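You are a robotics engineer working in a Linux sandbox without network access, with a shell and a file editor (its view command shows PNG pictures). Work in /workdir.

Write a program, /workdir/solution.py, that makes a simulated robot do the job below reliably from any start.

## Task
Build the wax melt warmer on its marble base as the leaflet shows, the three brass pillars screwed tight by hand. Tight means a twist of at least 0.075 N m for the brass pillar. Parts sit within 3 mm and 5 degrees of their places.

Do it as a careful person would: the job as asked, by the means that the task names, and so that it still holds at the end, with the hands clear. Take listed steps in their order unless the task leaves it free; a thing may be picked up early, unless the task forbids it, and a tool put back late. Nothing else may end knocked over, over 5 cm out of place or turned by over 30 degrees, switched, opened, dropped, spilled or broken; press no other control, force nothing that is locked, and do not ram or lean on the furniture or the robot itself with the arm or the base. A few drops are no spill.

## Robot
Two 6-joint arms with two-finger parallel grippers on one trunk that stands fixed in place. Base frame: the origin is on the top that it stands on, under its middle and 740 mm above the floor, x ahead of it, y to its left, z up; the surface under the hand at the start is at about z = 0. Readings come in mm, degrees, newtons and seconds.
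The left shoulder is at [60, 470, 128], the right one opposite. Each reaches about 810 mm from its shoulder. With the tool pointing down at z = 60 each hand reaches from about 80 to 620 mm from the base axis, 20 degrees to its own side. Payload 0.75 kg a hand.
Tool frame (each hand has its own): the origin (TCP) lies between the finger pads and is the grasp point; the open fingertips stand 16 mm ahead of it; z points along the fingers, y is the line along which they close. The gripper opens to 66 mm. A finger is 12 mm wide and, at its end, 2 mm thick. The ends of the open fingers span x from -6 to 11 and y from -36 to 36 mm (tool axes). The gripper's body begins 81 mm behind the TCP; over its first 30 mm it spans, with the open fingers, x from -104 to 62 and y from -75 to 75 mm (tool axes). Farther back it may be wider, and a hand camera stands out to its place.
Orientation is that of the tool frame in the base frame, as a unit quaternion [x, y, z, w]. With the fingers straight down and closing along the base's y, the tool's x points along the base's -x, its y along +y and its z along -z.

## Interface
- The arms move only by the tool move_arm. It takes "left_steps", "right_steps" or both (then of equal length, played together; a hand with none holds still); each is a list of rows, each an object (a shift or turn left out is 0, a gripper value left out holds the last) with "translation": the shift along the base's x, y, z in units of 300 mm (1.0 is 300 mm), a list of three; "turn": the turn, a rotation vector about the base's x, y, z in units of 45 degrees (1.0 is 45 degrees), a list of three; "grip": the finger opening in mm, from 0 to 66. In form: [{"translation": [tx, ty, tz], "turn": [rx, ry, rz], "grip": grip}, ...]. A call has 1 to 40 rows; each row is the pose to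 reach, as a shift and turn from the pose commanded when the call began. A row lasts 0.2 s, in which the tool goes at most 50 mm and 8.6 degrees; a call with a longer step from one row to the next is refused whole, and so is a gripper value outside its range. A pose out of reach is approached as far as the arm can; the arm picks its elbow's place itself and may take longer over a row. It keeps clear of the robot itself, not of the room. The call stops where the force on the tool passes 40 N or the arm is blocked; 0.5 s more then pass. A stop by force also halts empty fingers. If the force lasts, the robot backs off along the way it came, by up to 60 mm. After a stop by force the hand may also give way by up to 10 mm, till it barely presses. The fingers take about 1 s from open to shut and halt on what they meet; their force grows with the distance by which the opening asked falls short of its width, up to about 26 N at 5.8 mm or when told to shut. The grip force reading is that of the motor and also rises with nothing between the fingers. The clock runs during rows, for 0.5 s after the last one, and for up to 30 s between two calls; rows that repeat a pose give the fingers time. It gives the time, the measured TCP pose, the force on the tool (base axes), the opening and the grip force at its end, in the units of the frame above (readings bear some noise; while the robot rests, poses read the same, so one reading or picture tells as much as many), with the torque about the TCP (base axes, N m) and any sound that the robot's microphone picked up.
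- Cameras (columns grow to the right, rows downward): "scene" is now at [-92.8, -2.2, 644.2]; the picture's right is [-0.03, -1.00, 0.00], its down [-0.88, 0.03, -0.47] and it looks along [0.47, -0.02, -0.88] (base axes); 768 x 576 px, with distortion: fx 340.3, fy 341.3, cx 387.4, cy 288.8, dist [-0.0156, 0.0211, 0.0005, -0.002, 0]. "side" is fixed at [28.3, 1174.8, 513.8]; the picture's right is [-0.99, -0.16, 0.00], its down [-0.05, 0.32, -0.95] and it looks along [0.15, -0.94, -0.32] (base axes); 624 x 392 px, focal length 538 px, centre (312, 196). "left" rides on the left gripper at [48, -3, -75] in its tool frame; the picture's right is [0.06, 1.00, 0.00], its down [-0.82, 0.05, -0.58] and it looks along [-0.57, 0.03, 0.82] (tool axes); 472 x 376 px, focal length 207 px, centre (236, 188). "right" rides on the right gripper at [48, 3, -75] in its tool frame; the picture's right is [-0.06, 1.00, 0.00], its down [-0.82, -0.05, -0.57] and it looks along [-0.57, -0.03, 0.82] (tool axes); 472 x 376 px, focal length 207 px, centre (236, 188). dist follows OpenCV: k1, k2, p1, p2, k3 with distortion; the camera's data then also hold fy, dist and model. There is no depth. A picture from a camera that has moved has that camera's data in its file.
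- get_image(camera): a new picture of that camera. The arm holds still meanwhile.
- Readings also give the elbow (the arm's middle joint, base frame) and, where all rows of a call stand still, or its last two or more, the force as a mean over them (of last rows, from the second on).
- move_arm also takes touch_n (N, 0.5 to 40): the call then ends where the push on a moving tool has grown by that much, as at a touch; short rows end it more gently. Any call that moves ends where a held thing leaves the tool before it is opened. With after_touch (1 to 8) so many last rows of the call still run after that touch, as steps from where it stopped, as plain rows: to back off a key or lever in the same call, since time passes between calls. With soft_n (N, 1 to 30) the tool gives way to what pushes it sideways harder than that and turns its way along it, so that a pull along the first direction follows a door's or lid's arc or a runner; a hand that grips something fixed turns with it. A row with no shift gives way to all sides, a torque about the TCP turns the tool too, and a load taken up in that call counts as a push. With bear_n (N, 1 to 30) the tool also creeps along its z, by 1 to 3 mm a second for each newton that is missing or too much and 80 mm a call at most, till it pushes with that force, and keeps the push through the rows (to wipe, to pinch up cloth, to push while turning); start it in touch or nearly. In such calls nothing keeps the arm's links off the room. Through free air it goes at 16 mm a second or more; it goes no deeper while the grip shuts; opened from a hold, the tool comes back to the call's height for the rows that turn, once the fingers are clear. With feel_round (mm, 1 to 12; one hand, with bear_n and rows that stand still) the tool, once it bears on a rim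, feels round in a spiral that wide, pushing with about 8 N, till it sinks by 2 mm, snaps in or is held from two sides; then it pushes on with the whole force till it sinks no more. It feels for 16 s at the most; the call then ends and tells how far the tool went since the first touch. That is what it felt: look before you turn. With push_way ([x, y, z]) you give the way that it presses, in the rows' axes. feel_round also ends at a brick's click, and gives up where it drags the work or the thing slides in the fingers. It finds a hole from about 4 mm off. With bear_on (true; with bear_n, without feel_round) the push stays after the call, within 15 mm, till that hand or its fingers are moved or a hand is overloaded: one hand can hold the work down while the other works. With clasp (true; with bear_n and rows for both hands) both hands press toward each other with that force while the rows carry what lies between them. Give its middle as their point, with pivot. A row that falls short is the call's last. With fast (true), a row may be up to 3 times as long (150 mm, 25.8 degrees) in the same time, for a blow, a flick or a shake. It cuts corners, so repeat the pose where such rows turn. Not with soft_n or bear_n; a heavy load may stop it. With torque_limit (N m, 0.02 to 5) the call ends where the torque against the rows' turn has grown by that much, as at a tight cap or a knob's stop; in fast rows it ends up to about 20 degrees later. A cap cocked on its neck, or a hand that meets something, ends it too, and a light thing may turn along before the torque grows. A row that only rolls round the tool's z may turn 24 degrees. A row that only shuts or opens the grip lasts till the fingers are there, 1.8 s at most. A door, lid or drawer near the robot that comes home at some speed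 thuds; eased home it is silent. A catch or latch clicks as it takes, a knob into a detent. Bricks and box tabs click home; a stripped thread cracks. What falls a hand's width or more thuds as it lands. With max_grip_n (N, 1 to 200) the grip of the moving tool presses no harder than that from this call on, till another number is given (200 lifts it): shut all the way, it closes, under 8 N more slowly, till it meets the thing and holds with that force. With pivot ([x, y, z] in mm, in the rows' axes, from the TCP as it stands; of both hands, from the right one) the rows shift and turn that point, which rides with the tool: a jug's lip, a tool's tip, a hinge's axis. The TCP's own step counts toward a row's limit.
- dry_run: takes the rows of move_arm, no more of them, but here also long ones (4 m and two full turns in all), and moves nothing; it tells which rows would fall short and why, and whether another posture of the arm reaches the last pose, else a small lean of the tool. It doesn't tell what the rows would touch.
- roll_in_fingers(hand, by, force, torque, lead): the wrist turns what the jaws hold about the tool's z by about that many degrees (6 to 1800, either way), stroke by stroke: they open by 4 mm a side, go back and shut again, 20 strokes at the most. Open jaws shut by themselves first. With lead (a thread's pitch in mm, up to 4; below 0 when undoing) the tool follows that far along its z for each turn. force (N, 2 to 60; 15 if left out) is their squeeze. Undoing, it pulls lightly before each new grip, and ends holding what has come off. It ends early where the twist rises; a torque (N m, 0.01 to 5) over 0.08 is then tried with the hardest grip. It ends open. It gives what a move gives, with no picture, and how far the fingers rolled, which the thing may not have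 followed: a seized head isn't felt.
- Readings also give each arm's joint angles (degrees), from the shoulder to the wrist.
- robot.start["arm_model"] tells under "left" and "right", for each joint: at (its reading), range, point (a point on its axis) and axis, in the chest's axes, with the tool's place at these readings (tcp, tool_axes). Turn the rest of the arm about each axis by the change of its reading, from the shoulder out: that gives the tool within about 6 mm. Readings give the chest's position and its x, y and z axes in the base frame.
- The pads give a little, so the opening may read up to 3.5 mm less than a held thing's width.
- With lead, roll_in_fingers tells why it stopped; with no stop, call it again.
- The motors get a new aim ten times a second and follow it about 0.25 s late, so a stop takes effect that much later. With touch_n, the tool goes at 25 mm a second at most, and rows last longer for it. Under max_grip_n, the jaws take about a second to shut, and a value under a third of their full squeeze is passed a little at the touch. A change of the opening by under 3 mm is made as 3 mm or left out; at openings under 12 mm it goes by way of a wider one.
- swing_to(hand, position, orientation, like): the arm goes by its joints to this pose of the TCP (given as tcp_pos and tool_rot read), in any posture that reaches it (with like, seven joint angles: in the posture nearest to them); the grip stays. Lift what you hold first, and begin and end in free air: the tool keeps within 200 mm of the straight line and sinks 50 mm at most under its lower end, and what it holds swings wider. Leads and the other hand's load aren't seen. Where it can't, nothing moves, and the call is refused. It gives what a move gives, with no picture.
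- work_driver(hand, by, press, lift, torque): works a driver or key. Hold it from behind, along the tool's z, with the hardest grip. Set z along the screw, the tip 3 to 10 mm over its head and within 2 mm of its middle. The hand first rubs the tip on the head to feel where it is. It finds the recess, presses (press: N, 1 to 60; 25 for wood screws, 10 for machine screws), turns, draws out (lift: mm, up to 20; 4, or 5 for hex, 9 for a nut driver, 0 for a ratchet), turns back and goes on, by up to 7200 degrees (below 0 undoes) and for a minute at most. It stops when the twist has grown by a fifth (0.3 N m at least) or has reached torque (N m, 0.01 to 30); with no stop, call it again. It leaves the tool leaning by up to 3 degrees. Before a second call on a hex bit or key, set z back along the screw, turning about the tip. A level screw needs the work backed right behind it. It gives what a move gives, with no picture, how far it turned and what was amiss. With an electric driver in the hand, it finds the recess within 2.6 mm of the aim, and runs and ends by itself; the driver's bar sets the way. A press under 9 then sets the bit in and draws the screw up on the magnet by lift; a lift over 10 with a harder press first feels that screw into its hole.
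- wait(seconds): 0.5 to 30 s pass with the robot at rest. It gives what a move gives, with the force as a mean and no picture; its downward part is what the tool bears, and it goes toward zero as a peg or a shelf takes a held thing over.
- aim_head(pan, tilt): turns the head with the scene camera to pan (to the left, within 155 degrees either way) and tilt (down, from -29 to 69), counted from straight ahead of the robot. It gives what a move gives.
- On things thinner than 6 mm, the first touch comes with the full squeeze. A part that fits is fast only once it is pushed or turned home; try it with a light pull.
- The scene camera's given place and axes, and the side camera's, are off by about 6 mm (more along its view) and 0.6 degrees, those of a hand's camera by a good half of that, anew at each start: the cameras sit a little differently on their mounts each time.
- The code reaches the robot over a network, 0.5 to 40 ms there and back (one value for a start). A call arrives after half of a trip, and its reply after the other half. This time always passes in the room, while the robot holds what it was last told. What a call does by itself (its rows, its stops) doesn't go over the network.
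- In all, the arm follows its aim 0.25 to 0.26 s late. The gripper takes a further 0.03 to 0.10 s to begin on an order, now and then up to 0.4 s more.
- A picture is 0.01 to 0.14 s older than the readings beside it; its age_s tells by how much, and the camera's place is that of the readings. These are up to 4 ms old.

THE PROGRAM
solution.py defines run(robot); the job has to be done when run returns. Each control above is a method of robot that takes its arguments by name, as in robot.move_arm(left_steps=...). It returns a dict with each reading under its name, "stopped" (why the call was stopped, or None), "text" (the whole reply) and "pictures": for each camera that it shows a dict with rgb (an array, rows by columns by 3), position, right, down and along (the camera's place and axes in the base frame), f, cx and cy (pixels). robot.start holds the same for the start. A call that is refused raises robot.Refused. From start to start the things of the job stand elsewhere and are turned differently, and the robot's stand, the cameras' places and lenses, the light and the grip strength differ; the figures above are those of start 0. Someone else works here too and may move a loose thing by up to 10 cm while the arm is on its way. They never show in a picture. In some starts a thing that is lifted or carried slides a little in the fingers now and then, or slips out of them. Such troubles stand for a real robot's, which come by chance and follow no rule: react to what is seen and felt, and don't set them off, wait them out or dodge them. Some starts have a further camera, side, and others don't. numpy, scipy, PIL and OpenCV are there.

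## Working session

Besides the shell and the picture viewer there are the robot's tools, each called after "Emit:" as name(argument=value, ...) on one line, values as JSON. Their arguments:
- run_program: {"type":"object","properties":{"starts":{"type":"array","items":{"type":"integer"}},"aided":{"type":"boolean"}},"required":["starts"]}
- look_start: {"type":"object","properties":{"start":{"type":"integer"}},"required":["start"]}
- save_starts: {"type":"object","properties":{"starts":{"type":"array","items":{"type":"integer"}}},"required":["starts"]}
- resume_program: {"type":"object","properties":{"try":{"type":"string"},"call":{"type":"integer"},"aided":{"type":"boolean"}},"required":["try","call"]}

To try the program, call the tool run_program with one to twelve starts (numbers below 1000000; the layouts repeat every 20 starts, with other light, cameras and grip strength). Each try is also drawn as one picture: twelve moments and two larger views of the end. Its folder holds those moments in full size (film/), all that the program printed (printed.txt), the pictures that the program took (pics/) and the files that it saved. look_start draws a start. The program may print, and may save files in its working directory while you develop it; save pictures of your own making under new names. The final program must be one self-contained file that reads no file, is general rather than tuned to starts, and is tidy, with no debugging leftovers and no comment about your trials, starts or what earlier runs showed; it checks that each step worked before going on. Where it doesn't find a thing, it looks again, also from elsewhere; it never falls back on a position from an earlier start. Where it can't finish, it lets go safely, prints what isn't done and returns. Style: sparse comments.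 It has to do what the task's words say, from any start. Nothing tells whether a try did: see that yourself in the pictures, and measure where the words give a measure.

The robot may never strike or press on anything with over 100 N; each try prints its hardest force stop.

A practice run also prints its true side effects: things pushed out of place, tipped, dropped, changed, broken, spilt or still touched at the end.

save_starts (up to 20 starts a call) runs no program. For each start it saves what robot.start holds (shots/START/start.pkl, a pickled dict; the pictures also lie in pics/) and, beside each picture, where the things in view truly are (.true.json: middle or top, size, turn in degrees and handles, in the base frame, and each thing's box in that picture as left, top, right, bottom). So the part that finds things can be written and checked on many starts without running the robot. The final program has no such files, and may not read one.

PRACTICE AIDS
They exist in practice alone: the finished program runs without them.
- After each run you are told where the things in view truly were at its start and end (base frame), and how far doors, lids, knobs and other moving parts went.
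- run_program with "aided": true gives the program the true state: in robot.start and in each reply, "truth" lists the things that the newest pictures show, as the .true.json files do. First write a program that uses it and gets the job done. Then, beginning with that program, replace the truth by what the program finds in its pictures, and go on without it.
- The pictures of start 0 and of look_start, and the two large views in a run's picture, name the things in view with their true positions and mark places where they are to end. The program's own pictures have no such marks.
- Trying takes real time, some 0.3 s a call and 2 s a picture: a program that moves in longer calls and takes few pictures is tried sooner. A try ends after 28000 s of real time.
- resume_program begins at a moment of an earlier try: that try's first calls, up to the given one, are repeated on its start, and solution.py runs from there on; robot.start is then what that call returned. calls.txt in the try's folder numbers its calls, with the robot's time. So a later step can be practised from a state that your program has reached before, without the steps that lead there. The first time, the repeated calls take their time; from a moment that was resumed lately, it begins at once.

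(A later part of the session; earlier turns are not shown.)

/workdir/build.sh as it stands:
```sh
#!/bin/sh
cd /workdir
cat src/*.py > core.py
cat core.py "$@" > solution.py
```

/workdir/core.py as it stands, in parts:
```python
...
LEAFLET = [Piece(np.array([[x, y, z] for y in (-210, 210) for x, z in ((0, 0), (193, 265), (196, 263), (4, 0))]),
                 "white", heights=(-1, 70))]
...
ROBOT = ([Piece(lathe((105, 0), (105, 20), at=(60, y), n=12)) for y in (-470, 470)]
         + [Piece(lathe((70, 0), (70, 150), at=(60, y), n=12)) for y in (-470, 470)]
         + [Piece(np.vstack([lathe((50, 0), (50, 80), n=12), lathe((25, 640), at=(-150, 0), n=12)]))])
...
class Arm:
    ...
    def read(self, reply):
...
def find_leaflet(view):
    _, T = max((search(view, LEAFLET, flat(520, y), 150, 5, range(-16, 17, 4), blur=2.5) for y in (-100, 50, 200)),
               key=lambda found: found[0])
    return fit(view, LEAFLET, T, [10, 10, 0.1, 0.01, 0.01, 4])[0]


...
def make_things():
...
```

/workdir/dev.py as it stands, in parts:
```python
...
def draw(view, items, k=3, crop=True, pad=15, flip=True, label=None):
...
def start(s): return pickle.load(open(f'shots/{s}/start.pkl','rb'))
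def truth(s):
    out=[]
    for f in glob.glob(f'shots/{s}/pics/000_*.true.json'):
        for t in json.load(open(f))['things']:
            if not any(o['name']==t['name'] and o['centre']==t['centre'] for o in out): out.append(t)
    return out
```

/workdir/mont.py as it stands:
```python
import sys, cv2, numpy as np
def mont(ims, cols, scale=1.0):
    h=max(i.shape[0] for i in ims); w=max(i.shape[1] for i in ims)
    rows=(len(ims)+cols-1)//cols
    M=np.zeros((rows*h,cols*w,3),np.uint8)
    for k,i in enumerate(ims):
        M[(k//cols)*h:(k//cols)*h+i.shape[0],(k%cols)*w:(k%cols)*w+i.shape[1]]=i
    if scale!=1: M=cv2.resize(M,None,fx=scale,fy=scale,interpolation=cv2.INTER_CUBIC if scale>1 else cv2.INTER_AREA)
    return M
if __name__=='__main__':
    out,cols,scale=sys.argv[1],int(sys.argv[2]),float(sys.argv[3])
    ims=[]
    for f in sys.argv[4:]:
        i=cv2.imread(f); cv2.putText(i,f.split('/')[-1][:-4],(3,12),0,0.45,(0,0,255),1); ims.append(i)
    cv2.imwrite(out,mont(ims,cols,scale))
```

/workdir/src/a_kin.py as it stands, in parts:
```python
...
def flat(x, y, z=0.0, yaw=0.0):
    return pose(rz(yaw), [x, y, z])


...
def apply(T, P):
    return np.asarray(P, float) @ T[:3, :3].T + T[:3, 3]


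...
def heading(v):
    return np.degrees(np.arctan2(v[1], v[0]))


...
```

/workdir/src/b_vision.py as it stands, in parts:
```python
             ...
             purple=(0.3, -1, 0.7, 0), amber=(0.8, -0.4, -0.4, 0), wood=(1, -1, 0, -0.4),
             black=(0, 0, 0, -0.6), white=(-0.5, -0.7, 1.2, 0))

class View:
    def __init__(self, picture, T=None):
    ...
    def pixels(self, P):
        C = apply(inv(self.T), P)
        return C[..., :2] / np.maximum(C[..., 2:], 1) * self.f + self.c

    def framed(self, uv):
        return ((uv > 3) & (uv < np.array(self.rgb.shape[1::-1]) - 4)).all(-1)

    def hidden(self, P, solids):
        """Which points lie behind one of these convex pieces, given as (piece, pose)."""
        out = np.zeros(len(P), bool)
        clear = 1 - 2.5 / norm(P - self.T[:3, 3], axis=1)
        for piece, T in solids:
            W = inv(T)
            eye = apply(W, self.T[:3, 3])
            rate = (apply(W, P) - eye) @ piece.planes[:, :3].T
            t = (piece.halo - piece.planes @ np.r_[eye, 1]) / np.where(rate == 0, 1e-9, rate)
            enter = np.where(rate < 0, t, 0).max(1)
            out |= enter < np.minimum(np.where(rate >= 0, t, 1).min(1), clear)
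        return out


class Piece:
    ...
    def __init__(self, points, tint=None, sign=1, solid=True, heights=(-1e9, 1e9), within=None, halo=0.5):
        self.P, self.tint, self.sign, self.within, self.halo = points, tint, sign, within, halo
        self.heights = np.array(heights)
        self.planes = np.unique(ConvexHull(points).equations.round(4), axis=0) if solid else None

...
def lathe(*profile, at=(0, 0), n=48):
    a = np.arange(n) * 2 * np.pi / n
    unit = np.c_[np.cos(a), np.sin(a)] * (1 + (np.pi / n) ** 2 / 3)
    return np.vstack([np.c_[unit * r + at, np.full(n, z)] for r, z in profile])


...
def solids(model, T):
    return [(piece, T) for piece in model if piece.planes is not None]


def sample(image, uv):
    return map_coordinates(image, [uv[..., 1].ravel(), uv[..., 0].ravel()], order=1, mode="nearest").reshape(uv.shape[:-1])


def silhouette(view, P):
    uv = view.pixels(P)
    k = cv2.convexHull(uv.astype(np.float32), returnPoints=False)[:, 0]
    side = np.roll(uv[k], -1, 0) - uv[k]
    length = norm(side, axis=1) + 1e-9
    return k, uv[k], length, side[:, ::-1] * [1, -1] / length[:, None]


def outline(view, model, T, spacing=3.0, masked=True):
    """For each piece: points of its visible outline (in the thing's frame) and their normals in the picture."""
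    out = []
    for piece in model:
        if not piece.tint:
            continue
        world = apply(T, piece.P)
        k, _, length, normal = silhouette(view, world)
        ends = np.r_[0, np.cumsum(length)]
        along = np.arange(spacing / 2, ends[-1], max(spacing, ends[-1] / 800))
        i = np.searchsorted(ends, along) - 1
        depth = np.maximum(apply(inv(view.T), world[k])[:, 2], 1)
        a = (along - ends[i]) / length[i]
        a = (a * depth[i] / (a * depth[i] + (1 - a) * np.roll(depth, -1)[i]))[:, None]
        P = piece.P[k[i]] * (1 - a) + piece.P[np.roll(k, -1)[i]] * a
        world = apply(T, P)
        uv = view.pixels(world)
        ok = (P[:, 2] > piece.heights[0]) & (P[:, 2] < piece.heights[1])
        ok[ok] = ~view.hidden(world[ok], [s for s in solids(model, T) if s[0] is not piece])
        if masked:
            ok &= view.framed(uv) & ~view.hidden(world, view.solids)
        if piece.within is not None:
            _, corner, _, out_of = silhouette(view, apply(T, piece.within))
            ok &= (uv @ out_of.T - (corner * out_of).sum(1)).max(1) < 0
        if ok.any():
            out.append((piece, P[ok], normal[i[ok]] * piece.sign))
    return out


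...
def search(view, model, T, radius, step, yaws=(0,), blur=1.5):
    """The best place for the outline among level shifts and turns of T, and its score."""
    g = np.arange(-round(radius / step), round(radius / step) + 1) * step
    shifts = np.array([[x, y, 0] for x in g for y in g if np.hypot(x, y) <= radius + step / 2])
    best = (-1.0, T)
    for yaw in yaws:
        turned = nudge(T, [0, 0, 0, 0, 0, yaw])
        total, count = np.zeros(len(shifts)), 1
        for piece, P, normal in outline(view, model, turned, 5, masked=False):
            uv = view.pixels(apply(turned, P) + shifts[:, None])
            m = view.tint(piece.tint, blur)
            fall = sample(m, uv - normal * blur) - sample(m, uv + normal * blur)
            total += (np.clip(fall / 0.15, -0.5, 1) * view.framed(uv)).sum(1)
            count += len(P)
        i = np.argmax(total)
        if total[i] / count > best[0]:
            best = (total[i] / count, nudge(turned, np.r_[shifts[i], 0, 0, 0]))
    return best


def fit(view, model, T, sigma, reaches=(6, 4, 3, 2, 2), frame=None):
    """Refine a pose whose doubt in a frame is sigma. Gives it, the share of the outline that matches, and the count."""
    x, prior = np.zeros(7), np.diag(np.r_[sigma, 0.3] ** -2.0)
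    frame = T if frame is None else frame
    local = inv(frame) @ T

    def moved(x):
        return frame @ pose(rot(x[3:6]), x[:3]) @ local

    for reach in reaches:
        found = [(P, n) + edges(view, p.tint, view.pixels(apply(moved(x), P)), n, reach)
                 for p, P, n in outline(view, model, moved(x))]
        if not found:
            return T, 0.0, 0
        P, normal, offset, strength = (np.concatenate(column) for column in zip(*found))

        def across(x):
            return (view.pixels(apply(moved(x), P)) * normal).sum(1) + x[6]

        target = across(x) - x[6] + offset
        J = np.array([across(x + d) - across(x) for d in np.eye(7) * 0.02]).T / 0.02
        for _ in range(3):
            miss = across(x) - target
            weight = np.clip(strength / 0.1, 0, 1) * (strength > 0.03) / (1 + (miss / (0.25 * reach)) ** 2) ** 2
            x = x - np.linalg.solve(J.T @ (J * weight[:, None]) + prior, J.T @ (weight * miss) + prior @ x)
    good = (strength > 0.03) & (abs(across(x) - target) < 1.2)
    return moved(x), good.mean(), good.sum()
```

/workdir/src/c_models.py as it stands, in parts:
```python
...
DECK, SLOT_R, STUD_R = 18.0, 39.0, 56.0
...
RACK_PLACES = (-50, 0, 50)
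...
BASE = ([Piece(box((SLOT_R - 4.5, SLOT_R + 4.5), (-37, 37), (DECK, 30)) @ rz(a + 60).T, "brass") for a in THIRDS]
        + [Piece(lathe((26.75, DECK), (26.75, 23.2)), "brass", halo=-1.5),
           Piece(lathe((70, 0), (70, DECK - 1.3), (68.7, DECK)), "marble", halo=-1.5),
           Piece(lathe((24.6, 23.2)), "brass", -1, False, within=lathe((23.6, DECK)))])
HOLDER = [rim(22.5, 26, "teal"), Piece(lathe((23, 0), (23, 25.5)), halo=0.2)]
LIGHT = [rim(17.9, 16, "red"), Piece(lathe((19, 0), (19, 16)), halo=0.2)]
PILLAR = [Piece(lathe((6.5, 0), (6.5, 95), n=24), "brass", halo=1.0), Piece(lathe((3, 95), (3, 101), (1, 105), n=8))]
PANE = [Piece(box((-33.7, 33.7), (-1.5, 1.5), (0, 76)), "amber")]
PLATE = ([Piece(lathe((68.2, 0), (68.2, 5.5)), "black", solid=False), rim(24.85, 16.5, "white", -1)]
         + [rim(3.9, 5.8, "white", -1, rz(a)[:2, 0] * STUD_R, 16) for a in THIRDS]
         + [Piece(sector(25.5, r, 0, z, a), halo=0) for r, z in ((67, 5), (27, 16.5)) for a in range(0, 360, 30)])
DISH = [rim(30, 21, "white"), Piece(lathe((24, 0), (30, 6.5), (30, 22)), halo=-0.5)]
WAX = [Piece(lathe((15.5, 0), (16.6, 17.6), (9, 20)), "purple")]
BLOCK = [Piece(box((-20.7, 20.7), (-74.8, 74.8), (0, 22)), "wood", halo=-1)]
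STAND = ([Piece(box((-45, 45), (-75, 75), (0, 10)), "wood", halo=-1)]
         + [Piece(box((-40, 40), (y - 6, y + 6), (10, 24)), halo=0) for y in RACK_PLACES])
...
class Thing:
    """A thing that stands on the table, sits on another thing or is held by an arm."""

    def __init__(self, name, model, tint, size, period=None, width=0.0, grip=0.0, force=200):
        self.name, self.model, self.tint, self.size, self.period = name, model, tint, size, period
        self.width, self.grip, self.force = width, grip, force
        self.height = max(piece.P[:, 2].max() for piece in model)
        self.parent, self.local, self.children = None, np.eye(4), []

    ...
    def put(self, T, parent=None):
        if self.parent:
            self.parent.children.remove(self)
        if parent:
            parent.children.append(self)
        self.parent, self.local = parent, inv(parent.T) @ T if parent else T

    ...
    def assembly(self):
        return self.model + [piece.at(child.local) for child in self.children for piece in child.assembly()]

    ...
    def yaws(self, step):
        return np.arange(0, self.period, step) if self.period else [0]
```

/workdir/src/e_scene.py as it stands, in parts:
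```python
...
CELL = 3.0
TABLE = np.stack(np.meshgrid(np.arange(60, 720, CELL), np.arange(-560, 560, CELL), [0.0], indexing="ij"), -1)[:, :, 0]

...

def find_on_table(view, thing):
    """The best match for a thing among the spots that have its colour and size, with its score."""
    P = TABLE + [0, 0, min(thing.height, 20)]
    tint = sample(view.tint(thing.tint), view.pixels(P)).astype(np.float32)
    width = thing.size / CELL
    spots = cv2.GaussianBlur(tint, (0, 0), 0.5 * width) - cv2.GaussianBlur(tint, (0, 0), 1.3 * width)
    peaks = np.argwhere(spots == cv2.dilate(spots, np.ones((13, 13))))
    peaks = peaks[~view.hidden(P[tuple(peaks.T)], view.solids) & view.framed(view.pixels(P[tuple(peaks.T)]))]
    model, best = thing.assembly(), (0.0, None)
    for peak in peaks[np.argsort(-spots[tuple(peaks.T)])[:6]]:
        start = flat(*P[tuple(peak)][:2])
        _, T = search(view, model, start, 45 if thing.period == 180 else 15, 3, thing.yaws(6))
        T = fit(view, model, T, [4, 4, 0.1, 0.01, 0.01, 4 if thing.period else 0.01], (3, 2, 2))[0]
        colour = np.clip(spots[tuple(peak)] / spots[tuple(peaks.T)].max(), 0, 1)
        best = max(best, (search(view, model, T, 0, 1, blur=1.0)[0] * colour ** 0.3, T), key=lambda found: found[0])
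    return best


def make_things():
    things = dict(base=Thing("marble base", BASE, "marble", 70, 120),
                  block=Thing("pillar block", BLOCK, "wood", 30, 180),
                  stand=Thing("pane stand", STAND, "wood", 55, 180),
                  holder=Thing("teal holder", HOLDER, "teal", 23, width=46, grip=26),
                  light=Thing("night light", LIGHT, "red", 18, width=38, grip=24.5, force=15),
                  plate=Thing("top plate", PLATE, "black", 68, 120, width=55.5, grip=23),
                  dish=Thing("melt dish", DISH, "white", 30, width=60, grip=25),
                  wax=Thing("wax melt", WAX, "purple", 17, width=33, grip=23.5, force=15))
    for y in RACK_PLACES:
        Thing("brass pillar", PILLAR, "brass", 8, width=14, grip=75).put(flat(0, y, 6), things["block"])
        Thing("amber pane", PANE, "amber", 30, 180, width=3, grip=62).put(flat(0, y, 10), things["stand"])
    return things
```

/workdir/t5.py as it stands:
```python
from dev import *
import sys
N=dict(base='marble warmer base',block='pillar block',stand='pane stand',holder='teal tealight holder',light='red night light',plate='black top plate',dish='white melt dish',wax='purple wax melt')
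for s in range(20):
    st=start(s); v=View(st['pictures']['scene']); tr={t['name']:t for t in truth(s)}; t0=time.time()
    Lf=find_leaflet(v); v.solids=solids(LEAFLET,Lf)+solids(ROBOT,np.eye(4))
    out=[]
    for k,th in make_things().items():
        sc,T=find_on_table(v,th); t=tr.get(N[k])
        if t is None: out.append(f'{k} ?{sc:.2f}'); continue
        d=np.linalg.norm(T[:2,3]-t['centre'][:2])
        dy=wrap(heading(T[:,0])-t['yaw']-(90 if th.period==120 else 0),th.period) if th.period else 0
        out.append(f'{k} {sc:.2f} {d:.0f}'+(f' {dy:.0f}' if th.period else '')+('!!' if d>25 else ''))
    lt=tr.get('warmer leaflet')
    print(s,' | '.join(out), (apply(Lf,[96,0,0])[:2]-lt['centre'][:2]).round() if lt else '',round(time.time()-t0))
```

```bash
cd /workdir && python - <<'EOF'
p='src/b_vision.py'; s=open(p).read()
s=s.replace('''    def hidden(self, P, solids):
        """Which points lie behind one of these convex pieces, given as (piece, pose)."""''','''    def hidden(self, P, solids, tint=None):
        """Which points lie behind one of these (piece, pose) pairs, or before one of this tint."""''')
s=s.replace('''            out |= enter < np.minimum(np.where(rate >= 0, t, 1).min(1), clear)
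''','''            out |= enter < np.minimum(np.where(rate >= 0, t, 9).min(1), 9 if tint and piece.tint == tint else clear)
''')
s=s.replace('''        ok[ok] = ~view.hidden(world[ok], [s for s in solids(model, T) if s[0] is not piece])
''','''        others = [s for s in solids(model, T) if s[0] is not piece] + (view.solids if masked else [])
        ok[ok] = ~view.hidden(world[ok], others, piece.planes is not None and piece.tint)
''')
s=s.replace('''            ok &= view.framed(uv) & ~view.hidden(world, view.solids)
''','''            ok &= view.framed(uv)
''')
s=s.replace("white=(-0.5, -0.7, 1.2, 0))","white=(-0.5, -0.7, 1.2, 0), bright=(-0.5, -0.7, 1.2, 0.5))")
open(p,'w').write(s)
p='src/e_scene.py'; s=open(p).read()
a=s.index('def find_on_table'); b=s.index('def make_things')
s=s[:a]+'''def open_table(view):
    """The cells of the table that no known thing covers in this picture."""
    covered = np.zeros(view.rgb.shape[:2], np.uint8)
    for piece, T in view.solids:
        cv2.fillConvexPoly(covered, silhouette(view, apply(T, piece.P))[1].round().astype(np.int32), 1)
    uv = view.pixels(TABLE)
    return view.framed(uv) & (sample(cv2.dilate(covered, np.ones((5, 5))).astype(np.float32), uv) == 0)


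def find_on_table(view, thing):
    """The best match for a thing among the spots that have its colour and size, with its score."""
    free, tint = open_table(view), sample(view.tint(thing.tint), view.pixels(TABLE)).astype(np.float32)
    tint = np.where(free, tint - np.median(tint[free]), 0)
    width = thing.size / CELL
    spots = cv2.GaussianBlur(tint, (0, 0), 0.5 * width) - cv2.GaussianBlur(tint, (0, 0), 1.3 * width)
    peaks = np.argwhere((spots == cv2.dilate(spots, np.ones((13, 13)))) & free)
    strength = spots[tuple(peaks.T)]
    model, best = thing.assembly(), (0.0, None)
    for i in np.argsort(-strength)[:5]:
        spot = TABLE[tuple(peaks[i])]
        spot = spot + (view.T[:3, 3] - spot) * min(thing.height, 18) / view.T[2, 3]
        _, T = search(view, model, flat(*spot[:2]), 60 if thing.period == 180 else 18, 3, thing.yaws(6))
        T = fit(view, model, T, [4, 4, 0.1, 0.01, 0.01, 4 if thing.period else 0.01], (3, 2, 2))[0]
        score = search(view, model, T, 0, 1, blur=1.0)[0] * np.clip(strength[i] / strength.max(), 0, 1) ** 0.4
        best = max(best, (score, T), key=lambda found: found[0])
    return best


'''+s[b:]
s=s.replace('Thing("melt dish", DISH, "white"','Thing("melt dish", DISH, "bright"')
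s=s.replace('''    things = dict(base=Thing("marble base", BASE, "marble", 70, 120),
                  block=Thing("pillar block", BLOCK, "wood", 30, 180),
                  stand=Thing("pane stand", STAND, "wood", 55, 180),''','''    things = dict(stand=Thing("pane stand", STAND, "wood", 55, 180),
                  block=Thing("pillar block", BLOCK, "wood", 30, 180),
                  base=Thing("marble base", BASE, "marble", 70, 120),''')
s=s.replace("np.arange(60, 720, CELL)","np.arange(60, 690, CELL)")
open(p,'w').write(s)
p='t5.py'; s=open(p).read()
s=s.replace("t=tr.get(N[k])","t=tr.get(N[k]); th.put(T); v.solids+=solids(th.assembly(),T)").replace("d>25","d>36")
open(p,'w').write(s)
EOF
./build.sh /dev/null; python t5.py
```

```text
0 stand 0.93 5 1 | block 0.67 9 1 | base 0.10 516 -1!! | holder 0.84 1 | light 0.82 4 | plate 0.75 7 1 | dish 0.49 336!! | wax 0.91 4 [9. 6.] 6
1 stand 0.96 12 -0 | block 0.60 10 1 | base 0.12 485 -44!! | holder 0.75 11 | light 0.90 6 | plate 0.81 9 -0 | dish 0.50 11 | wax 0.91 12  6
2 stand 0.87 6 -0 | block ?0.60 | base 0.09 488 58!! | holder 0.82 6 | light 0.91 11 | plate 0.72 22 -2 | dish 0.51 19 | wax 0.89 8  6
3 stand 0.95 2 0 | block 0.60 2 -1 | base 0.10 506 2!! | holder 0.74 8 | light 0.90 6 | plate 0.83 3 -0 | dish 0.63 529!! | wax 0.64 758!! [ 1. -6.] 6
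4 stand 0.95 14 0 | block 0.62 11 -1 | base 0.12 511 -11!! | holder 0.71 22 | light 0.93 14 | plate 0.74 14 -2 | dish 0.54 10 | wax 0.90 18  6
5 stand 0.88 2 0 | block 0.64 2 -0 | base 0.10 212 4!! | holder 0.76 10 | light 0.70 814!! | plate 0.76 2 1 | dish 0.90 250!! | wax 0.72 145!! [4. 5.] 5
6 stand 0.94 5 0 | block 0.62 4 -0 | base 0.13 500 -53!! | holder 0.77 4 | light 0.92 5 | plate 0.82 2 -1 | dish 0.52 366!! | wax 0.92 8 [7. 4.] 6
7 stand 0.89 20 1 | block 0.54 18 0 | base 0.11 495 59!! | holder 0.78 26 | light 0.71 35 | plate 0.82 16 1 | dish 0.61 14 | wax 0.90 22 [-17.  -2.] 6
8 stand 0.90 4 1 | block 0.63 5 1 | base 0.09 497 -15!! | holder 0.79 10 | light 0.83 16 | plate 0.80 12 2 | dish 0.63 490!! | wax 0.56 673!!  6
9 stand 0.96 3 -0 | block 0.64 3 0 | base 0.09 496 -49!! | holder 0.91 7 | light 0.92 4 | plate 0.83 5 1 | dish 0.50 569!! | wax 0.50 778!! [-4.  2.] 6
10 stand 0.92 17 0 | block 0.60 13 -1 | base 0.12 493 -51!! | holder 0.74 21 | light 0.88 19 | plate 0.86 9 -1 | dish 0.48 283!! | wax 0.89 17  9
11 stand 0.89 19 1 | block 0.61 17 0 | base 0.07 491 -24!! | holder 0.61 20 | light 0.92 21 | plate 0.84 16 0 | dish 0.53 18 | wax 0.90 23  10
12 stand 0.95 9 1 | block 0.58 15 1 | base 0.11 478 -26!! | holder 0.89 4 | light 0.72 4 | plate 0.86 14 -0 | dish 0.54 15 | wax 0.86 9  7
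13 stand 0.88 21 1 | block ?0.64 | base 0.08 466 -49!! | holder 0.75 31 | light 0.81 25 | plate 0.77 13 3 | dish 0.55 22 | wax 0.88 28 [-24.   6.] 7
14 stand 0.87 5 1 | block ?0.65 | base 0.08 487 -17!! | holder 0.86 4 | light 0.92 3 | plate 0.74 11 -2 | dish 0.53 7 | wax 0.90 2  6
15 stand 0.92 2 0 | block ?0.67 | base 0.11 312 47!! | holder 0.72 5 | light 0.83 7 | plate 0.26 756 32!! | dish 0.93 259!! | wax 0.89 4  9
16 stand 0.90 15 0 | block 0.63 9 0 | base 0.12 522 10!! | holder 0.76 19 | light 0.77 29 | plate 0.73 8 0 | dish 0.60 472!! | wax 0.29 292!!  6
17 stand 0.95 4 0 | block 0.60 2 1 | base 0.10 511 -49!! | holder 0.71 7 | light 0.87 9 | plate 0.76 2 -2 | dish 0.50 257!! | wax 0.89 4 [1. 8.] 7
18 stand 0.91 12 0 | block 0.64 12 0 | base 0.12 500 -7!! | holder 0.76 18 | light 0.88 16 | plate 0.84 10 -0 | dish 0.48 347!! | wax 0.88 14  8
19 stand 0.97 6 0 | block 0.60 5 -0 | base 0.12 509 -7!! | holder 0.92 3 | light 0.90 1 | plate 0.80 4 -0 | dish 0.54 377!! | wax 0.87 6  9
```

```bash
cd /workdir && python - <<'EOF'
p='src/e_scene.py'; s=open(p).read()
s=s.replace("tint = np.where(free, tint - np.median(tint[free]), 0)","tint = np.where(free, np.maximum(tint - np.median(tint[free]), 0), 0)")
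s=s.replace('BASE, "marble", 70, 120','BASE, "brass", 45, 120')
open(p,'w').write(s)
p='t5.py'; s=open(p).read()
s=s.replace("        if t is None","        if k in('dish','light','wax'): ims.append(draw(v,[(th.model,T)],k=3,pad=10,flip=False,label=f'{s} {sc:.2f}'))\n        if t is None").replace("for s in range(20):","ims=[]\nfor s in range(20):")
s=s.replace("print(s,' | '.join(out)","print(s,' | '.join(o for o in out if '!' in o or o[:4] in('base','dish'))")
s+="cv2.imwrite('v/a.png',mont(ims,12))\n"
open(p,'w').write(s)
EOF
./build.sh /dev/null; python t5.py
```

```text
0 base 0.07 516 -8!! | dish 0.87 234!! [9. 6.] 7
1 base 0.07 487 -45!! | dish 0.88 472!!  7
2 base 0.07 502 22!! | dish 0.84 268!!  7
3 base 0.07 531 2!! | dish 0.88 225!! [ 1. -6.] 7
4 base 0.08 540 38!! | dish 0.93 550!!  8
5 base 0.07 515 -20!! | light 0.70 814!! | dish 0.90 250!! [4. 5.] 5
6 base 0.09 493 -16!! | dish 0.81 232!! [7. 4.] 7
7 base 0.07 515 -1!! | light 0.75 856!! | dish 0.73 359!! [-17.  -2.] 7
8 base 0.08 508 -8!! | dish 0.93 210!!  6
9 base 0.07 518 -37!! | dish 0.91 200!! [-4.  2.] 9
10 base 0.07 500 -27!! | dish 0.85 268!!  8
11 base 0.08 516 -29!! | dish 0.87 203!!  8
12 base 0.08 489 -43!! | dish 0.79 232!!  6
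13 base 0.06 489 47!! | dish 0.92 211!! [-24.   6.] 7
14 base 0.07 12 -60 | dish 0.89 497!!  7
15 base 0.09 15 59 | dish 0.93 259!!  6
16 base 0.08 536 11!! | dish 0.85 292!!  6
17 base 0.07 18 -60 | dish 0.81 286!! [1. 8.] 5
18 base 0.07 15 -59 | dish 0.93 269!!  6
19 base 0.09 523 -7!! | dish 0.83 217!!  9
```

View /workdir/v/a.png

```bash
cd /workdir && cat > t6.py <<'EOF'
from dev import *
st=start(14); v=View(st['pictures']['scene'])
sc,T=search(v,BASE,flat(318,-20),24,3,range(0,120,6)); print(sc,T[:3,3],heading(T[:,0]))
print([(p.tint,len(P)) for p,P,n in outline(v,BASE,T,5,False)])
print(fit(v,BASE,T,[4, 4, 0.1, 0.01, 0.01, 4],(3,2,2))[1:],search(v,BASE,T,0,1,blur=1.0)[0])
print([p.P.shape for p in BASE], BASE[4].P[:3], DECK)
EOF
python t6.py
```

```text
0.656633440008823 [324. -14.   0.] 0.0
[('brass', 13), ('brass', 15), ('brass', 13), ('brass', 13), ('marble', 34), ('brass', 5)]
(np.float64(0.8741721854304636), np.int64(132)) 0.6308069026216547
[(8, 3), (8, 3), (8, 3), (96, 3), (144, 3), (48, 3)] [[70.1   0.    0.  ]
 [69.5   9.15  0.  ]
 [67.71 18.14  0.  ]] 18.0
```

```bash
cd /workdir && cat >> t6.py <<'EOF'
th=make_things()['base']; print(th.yaws(6),th.size,th.period,len(th.assembly()))
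Lf=find_leaflet(v); v.solids=solids(LEAFLET,Lf)+solids(ROBOT,np.eye(4))
import core
o=core.search
def sr(view,m,T,*a,**k):
    r=o(view,m,T,*a,**k); print(T[:2,3],a[:2],r[0],r[1][:2,3],heading(r[1][:,0])); return r
core.search=sr
print(find_on_table(v,th)[0])
EOF
python t6.py | tail -12
```

```text
[  0   6  12  18  24  30  36  42  48  54  60  66  72  78  84  90  96 102 108 114] 45 120 6
[ 231.05 -501.18] (18, 3) 0.08104225522593449 [ 246.05 -513.18] 96.00000000000001
[ 244.86 -513.45] (0, 1) 0.0647118662266021 [ 244.86 -513.45] 95.74890482881706
[397.34 131.89] (18, 3) 0.187561664088019 [382.34 143.89] 48.00000000000001
[382.43 142.5 ] (0, 1) 0.13469208090492849 [382.43 142.5 ] 45.93406462505352
[ 257.31 -159.85] (18, 3) 0.10214836801353254 [ 251.31 -177.85] 6.000000000000001
[ 252.39 -179.57] (0, 1) 0.09867920467728063 [ 252.39 -179.57] 6.45255088175175
[286.48 -13.98] (18, 3) 0.19238912306333844 [304.48 -13.98] 59.99999999999999
[305.59 -13.97] (0, 1) 0.15690877200454795 [305.59 -13.97] 60.08024539866929
[344.83 -48.99] (18, 3) 0.15130990073921974 [326.83 -42.99] 114.00000000000001
[325.63 -43.36] (0, 1) 0.12523448500004444 [325.63 -43.36] 113.35248148902436
0.12377496948112661
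```

```bash
cd /workdir && sed -i 's/60 if thing.period == 180 else 18, 3, thing.yaws(6)/57 if thing.period else 18, 3, thing.yaws(6)/' src/e_scene.py && ./build.sh /dev/null && sed -i "s/^cv2.imwrite.*/cv2.imwrite('v\/a.png',mont([i[:150,:150] for i in ims],12))/" t5.py && python t5.py
```

```text
0 base 0.27 8 0 | dish 0.87 234!! [9. 6.] 11
1 base 0.28 10 1 | dish 0.88 472!!  12
2 base 0.25 11 -2 | dish 0.84 268!!  8
3 base 0.25 3 -0 | dish 0.88 225!! [ 1. -6.] 7
4 base 0.31 13 0 | dish 0.93 550!!  8
5 base 0.28 2 -1 | light 0.70 814!! | dish 0.90 250!! [4. 5.] 7
6 base 0.32 5 0 | dish 0.81 232!! [7. 4.] 8
7 base 0.29 17 0 | light 0.72 856!! | dish 0.73 359!! [-17.  -2.] 8
8 base 0.24 4 -0 | dish 0.93 210!!  7
9 base 0.29 3 -0 | dish 0.91 200!! [-4.  2.] 7
10 base 0.28 15 -1 | dish 0.85 268!!  8
11 base 0.29 18 0 | dish 0.87 203!!  7
12 base 0.25 13 0 | dish 0.79 232!!  7
13 base 0.25 20 -0 | dish 0.92 211!! [-24.   6.] 7
14 base 0.28 7 1 | dish 0.89 497!!  7
15 base 0.41 3 1 | dish 0.93 259!!  8
16 base 0.24 13 0 | dish 0.85 292!!  9
17 base 0.25 3 0 | dish 0.81 286!! [1. 8.] 8
18 base 0.27 12 -0 | dish 0.93 269!!  7
19 base 0.25 7 -1 | dish 0.83 217!!  7
```

View /workdir/v/a.png

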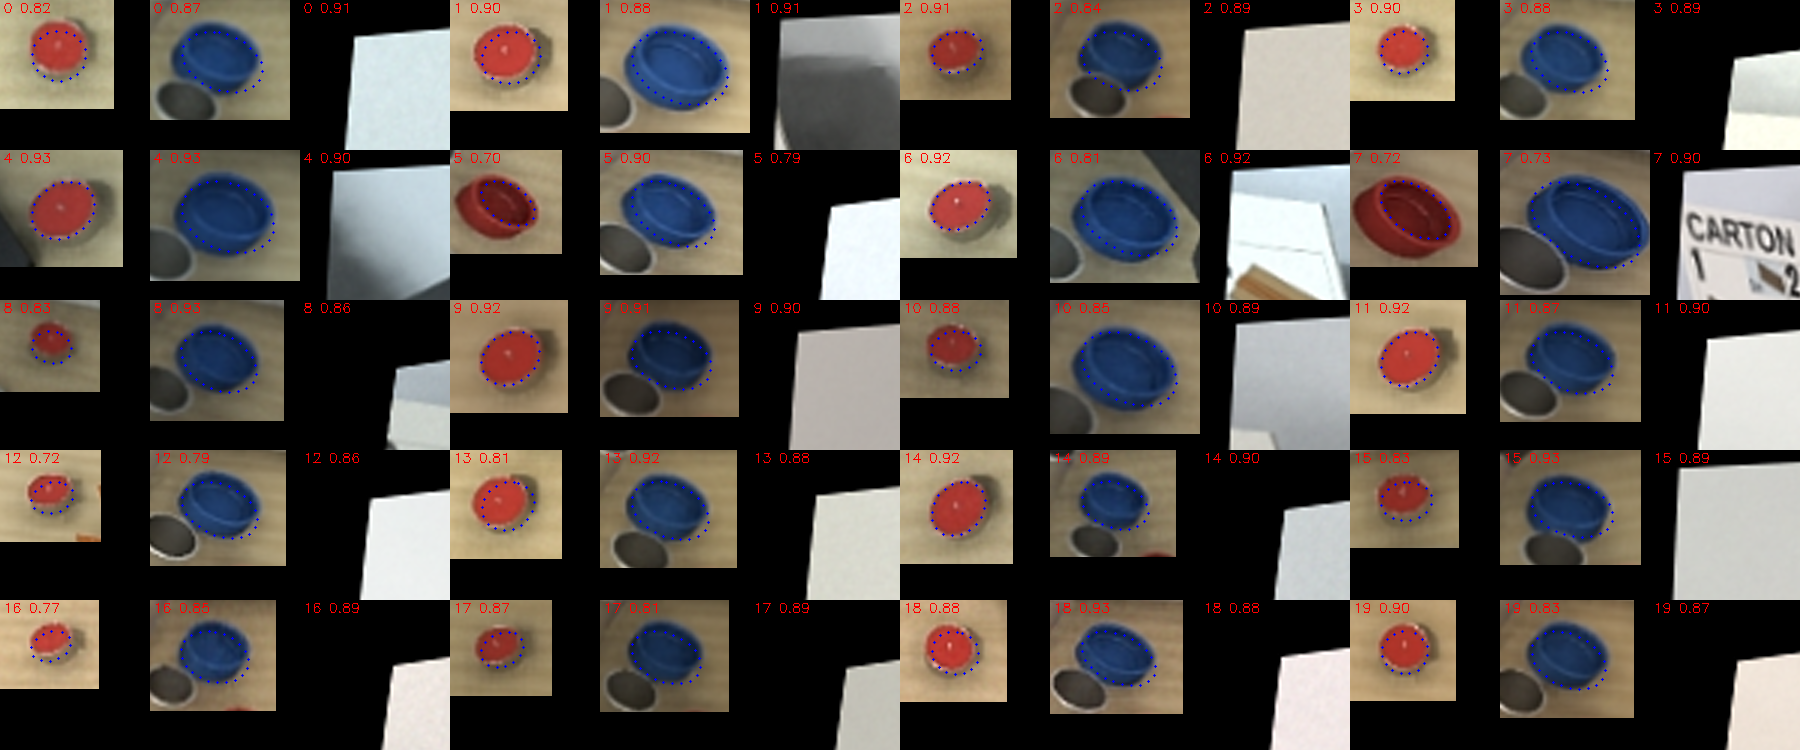

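```bash
cd /workdir && cat > t6.py <<'EOF'
from dev import *
N=dict(base='marble warmer base',block='pillar block',stand='pane stand',holder='teal tealight holder',light='red night light',plate='black top plate',dish='white melt dish',wax='purple wax melt')
C={k:[] for k in N}
for s in range(20):
    st=start(s); v=View(st['pictures']['scene']); tr={t['name']:t for t in truth(s)}
    lg=np.log(cv2.GaussianBlur(v.rgb.astype(np.float32),(0,0),.8)+12)
    get=lambda P: np.stack([sample(lg[...,c],v.pixels(P)) for c in range(3)],-1)
    tab=np.median(get(TABLE[20:150,60:-60]).reshape(-1,3),0)
    for k,th in make_things().items():
        t=tr.get(N[k])
        if not t: continue
        sc,T=search(v,th.assembly(),flat(*t['centre'][:2],0,t['yaw']+(90 if th.period==120 else 0)),36,2)
        if s==0 and k=='light':
            for i in range(3):
                T,sh,n=fit(v,th.model,T,[4,4,.1,.01,.01,.01],(3,2,2)); print(T[:3,3],sh,n)
        r,z=dict(base=(62,18),block=(12,22),stand=(25,10),holder=(12,24),light=(10,16),plate=(45,5),dish=(15,18),wax=(8,19))[k]
        C[k].append(np.median(get(apply(T,lathe((r,z)))),0)-tab)
M=np.array([[1,1,1],[1,-1,0],[0,1,-1]])/[[3],[1],[1]]
for k in C: c=np.array(C[k])@M.T; print(k,np.median(c,0),c.std(0),c.min(0),c.max(0))
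EOF
python t6.py
```

```text
[178.45 -21.     0.  ] 0.2777777777777778 5
[182.66 -18.7    0.  ] 1.0 18
[183.08 -18.7    0.  ] 1.0 18
base [ 0.05 -0.08 -0.18] [0.04 0.01 0.01] [-0.02 -0.09 -0.2 ] [ 0.12 -0.06 -0.13]
block [-0.7   0.18  0.15] [0.06 0.01 0.07] [-0.81  0.16  0.12] [-0.59  0.21  0.42]
stand [-0.63  0.46  0.44] [0.06 0.06 0.07] [-0.74  0.26  0.29] [-0.49  0.48  0.58]
holder [-0.45 -0.57 -0.23] [0.06 0.1  0.01] [-0.6  -0.91 -0.25] [-0.37 -0.52 -0.22]
light [-0.45  0.77 -0.11] [0.08 0.11 0.02] [-0.63  0.52 -0.14] [-0.32  0.93 -0.07]
plate [-0.96 -0.1  -0.24] [0.04 0.   0.01] [-1.06 -0.12 -0.25] [-0.9  -0.09 -0.22]
dish [ 0.1  -0.08 -0.17] [0.41 0.01 0.02] [-1.11 -0.11 -0.25] [ 0.23 -0.07 -0.15]
wax [-0.13  0.21 -0.73] [0.07 0.01 0.01] [-0.28  0.18 -0.76] [-0.01  0.22 -0.71]
```

```bash
cd /workdir && python - <<'EOF'
p='src/b_vision.py'; s=open(p).read()
s=s.replace("total += (np.clip(fall / 0.15, -0.5, 1) * view.framed(uv)).sum(1)","total += (np.maximum(fall / (abs(fall) + 0.08), -0.4) * view.framed(uv)).sum(1)")
s=s.replace("        for _ in range(3):\n            miss","        for tolerance in (0.5, 0.35, 0.25):\n            miss").replace("(miss / (0.25 * reach))","(miss / (tolerance * reach))")
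s=s.replace(", bright=(-0.5, -0.7, 1.2, 0.5))",")")
open(p,'w').write(s)
p='src/c_models.py'; s=open(p).read()
s=s.replace("def __init__(self, name, model, tint, size,","def __init__(self, name, model, colour, size,").replace("self.name, self.model, self.tint, self.size, self.period = name, model, tint, size, period","self.name, self.model, self.colour, self.size, self.period = name, model, np.array(colour), size, period")
open(p,'w').write(s)
p='src/e_scene.py'; s=open(p).read()
a=s.index('def find_on_table')
s=s[:a]+'''def table_colours(view, free):
    """Log brightness, red over green and green over blue of each cell, against the bare table's."""
    logs = np.log(cv2.GaussianBlur(view.rgb.astype(np.float32), (0, 0), 0.7) + 12)
    r, g, b = (sample(logs[..., c], view.pixels(TABLE)) for c in range(3))
    colours = np.stack([(r + g + b) / 3, r - g, g - b], -1)
    return colours - np.median(colours[free], 0)


def find_on_table(view, thing):
    """The best match for a thing among the spots that have its colour and size, with its score."""
    free = open_table(view)
    off = (table_colours(view, free) - thing.colour) / ([0.25, 0.05, 0.05] + abs(thing.colour) * [0, 0.25, 0.15])
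    alike = (np.exp(-(off ** 2).sum(-1) / 2) * free).astype(np.float32)
    width = thing.size / CELL
    spots = cv2.GaussianBlur(alike, (0, 0), 0.6 * width) - cv2.GaussianBlur(alike, (0, 0), 1.5 * width)
    peaks = np.argwhere((spots == cv2.dilate(spots, np.ones((13, 13)))) & (spots > max(0.03, 0.25 * spots.max())))
    strength = spots[tuple(peaks.T)]
    model, best = thing.assembly(), (0.0, None)
    for i in np.argsort(-strength)[:4]:
        spot = TABLE[tuple(peaks[i])]
        spot = spot + (view.T[:3, 3] - spot) * min(thing.height, 18) / view.T[2, 3]
        _, T = search(view, model, flat(*spot[:2]), 57 if thing.period else 18, 3, thing.yaws(6))
        T = fit(view, model, T, [4, 4, 0.1, 0.01, 0.01, 4 if thing.period else 0.01], (3, 2, 2))[0]
        score = search(view, model, T, 0, 1, blur=1.0)[0] * min(1.0, strength[i] / 0.25) ** 0.5
        best = max(best, (score, T), key=lambda found: found[0])
    return best


def make_things():
    wood, white = (-0.75, 0.19, 0.14), (0.08, -0.08, -0.18)
    things = dict(base=Thing("marble base", BASE, white, 70, 120),
                  stand=Thing("pane stand", STAND, wood, 50, 180),
                  block=Thing("pillar block", BLOCK, wood, 25, 180),
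                  plate=Thing("top plate", PLATE, (-0.96, -0.1, -0.24), 68, 120, width=55.5, grip=23),
                  holder=Thing("teal holder", HOLDER, (-0.45, -0.62, -0.23), 23, width=46, grip=26),
                  light=Thing("night light", LIGHT, (-0.45, 0.75, -0.11), 18, width=38, grip=24.5, force=15),
                  dish=Thing("melt dish", DISH, white, 30, width=60, grip=25),
                  wax=Thing("wax melt", WAX, (-0.2, 0.21, -0.73), 17, width=33, grip=23.5, force=15))
    for y in RACK_PLACES:
        Thing("brass pillar", PILLAR, (-0.4, 0.2, 0.6), 8, width=14, grip=75).put(flat(0, y, 6), things["block"])
        Thing("amber pane", PANE, (-0.6, 0.47, 0.45), 30, 180, width=3, grip=62).put(flat(0, y, 10), things["stand"])
    return things
'''
open(p,'w').write(s)
p='t5.py'; s=open(p).read()
s=s.replace(" if '!' in o or o[:4] in('base','dish')","").replace("t=tr.get(N[k]); th.put(T);","t=tr.get(N[k]);\n        if T is None: out.append(k+' NONE!!'); continue\n        th.put(T);").replace("f'{k} {sc:.2f} {d:.0f}'+(f' {dy:.0f}' if th.period else '')","f'{k[:2]} {sc:.2f}'+('Y!!' if abs(dy)>6 else '')")
open(p,'w').write(s)
EOF
./build.sh /dev/null; python t5.py
```

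```text
0 ba 0.52 | st 0.52 | bl 0.65 | pl 0.32Y!! | ho 0.64 | li 0.78 | di 0.45 | wa 0.67 [ 8. -5.] 7
1 ba 0.46 | st 0.54 | bl 0.55 | pl 0.69 | ho 0.59 | li 0.79 | di 0.49 | wa 0.67  8
2 ba 0.46 | st 0.50 | block ?0.61 | pl 0.58 | ho 0.64 | li 0.76 | di 0.49 | wa 0.65  6
3 ba 0.46 | st 0.60 | bl 0.60 | pl 0.67 | ho 0.58 | li 0.77 | di 0.50 | wa 0.65 [ 1. -6.] 7
4 ba 0.48 | st 0.52 | bl 0.58 | pl 0.64 | ho 0.56 | li 0.78 | di 0.54 | wa 0.67  11
5 ba 0.52 | st 0.54 | bl 0.58 | pl 0.68 | ho 0.59 | li 0.74 | di 0.47 | wa 0.65 [4. 2.] 7
6 ba 0.54 | st 0.54 | bl 0.50 | pl 0.69 | ho 0.60 | li 0.78 | di 0.18 | wa 0.67 [7. 4.] 7
7 ba 0.53 | st 0.53 | bl 0.45 | pl 0.71 | ho 0.61 | li 0.75 | di 0.53 | wa 0.66 [-17.  -2.] 6
8 ba 0.48 | st 0.48 | bl 0.56 | pl 0.63 | ho 0.58 | li 0.74 | di 0.41 | wa 0.64  7
9 ba 0.50 | st 0.63 | bl 0.56 | pl 0.69 | ho 0.60 | li 0.78 | di 0.29!! | wa 0.66 [-4.  2.] 6
10 ba 0.52 | st 0.52 | bl 0.53 | pl 0.66 | ho 0.58 | li 0.76 | di 0.47 | wa 0.65  8
11 ba 0.51 | st 0.55 | bl 0.61 | pl 0.69 | ho 0.53 | li 0.79 | di 0.49 | wa 0.66  5
12 ba 0.46 | st 0.54 | bl 0.62 | pl 0.68 | ho 0.72 | li 0.75 | di 0.49 | wa 0.66  6
13 ba 0.49 | st 0.54 | block ?0.67 | pl 0.66 | ho 0.58 | li 0.78 | di 0.51 | wa 0.65 [-24.   6.] 5
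14 ba 0.50 | st 0.52 | block ?0.63 | pl 0.64 | ho 0.69 | li 0.78 | di 0.50 | wa 0.67  5
15 ba 0.55 | st 0.52 | block ?0.61 | pl 0.67 | ho 0.58 | li 0.76 | di 0.50 | wa 0.66  6
16 ba 0.44 | st 0.52 | bl 0.66 | pl 0.66 | ho 0.59 | li 0.74 | di 0.50 | wa 0.64  7
17 ba 0.48 | st 0.61 | bl 0.55 | pl 0.65 | ho 0.56 | li 0.75 | di 0.47 | wa 0.65 [1. 8.] 7
18 ba 0.45 | st 0.53 | bl 0.60 | pl 0.68 | ho 0.56 | li 0.77 | di 0.30!! | wa 0.66  5
19 ba 0.47 | st 0.58 | bl 0.63 | pl 0.66 | ho 0.70 | li 0.77 | di 0.47 | wa 0.65  6
```

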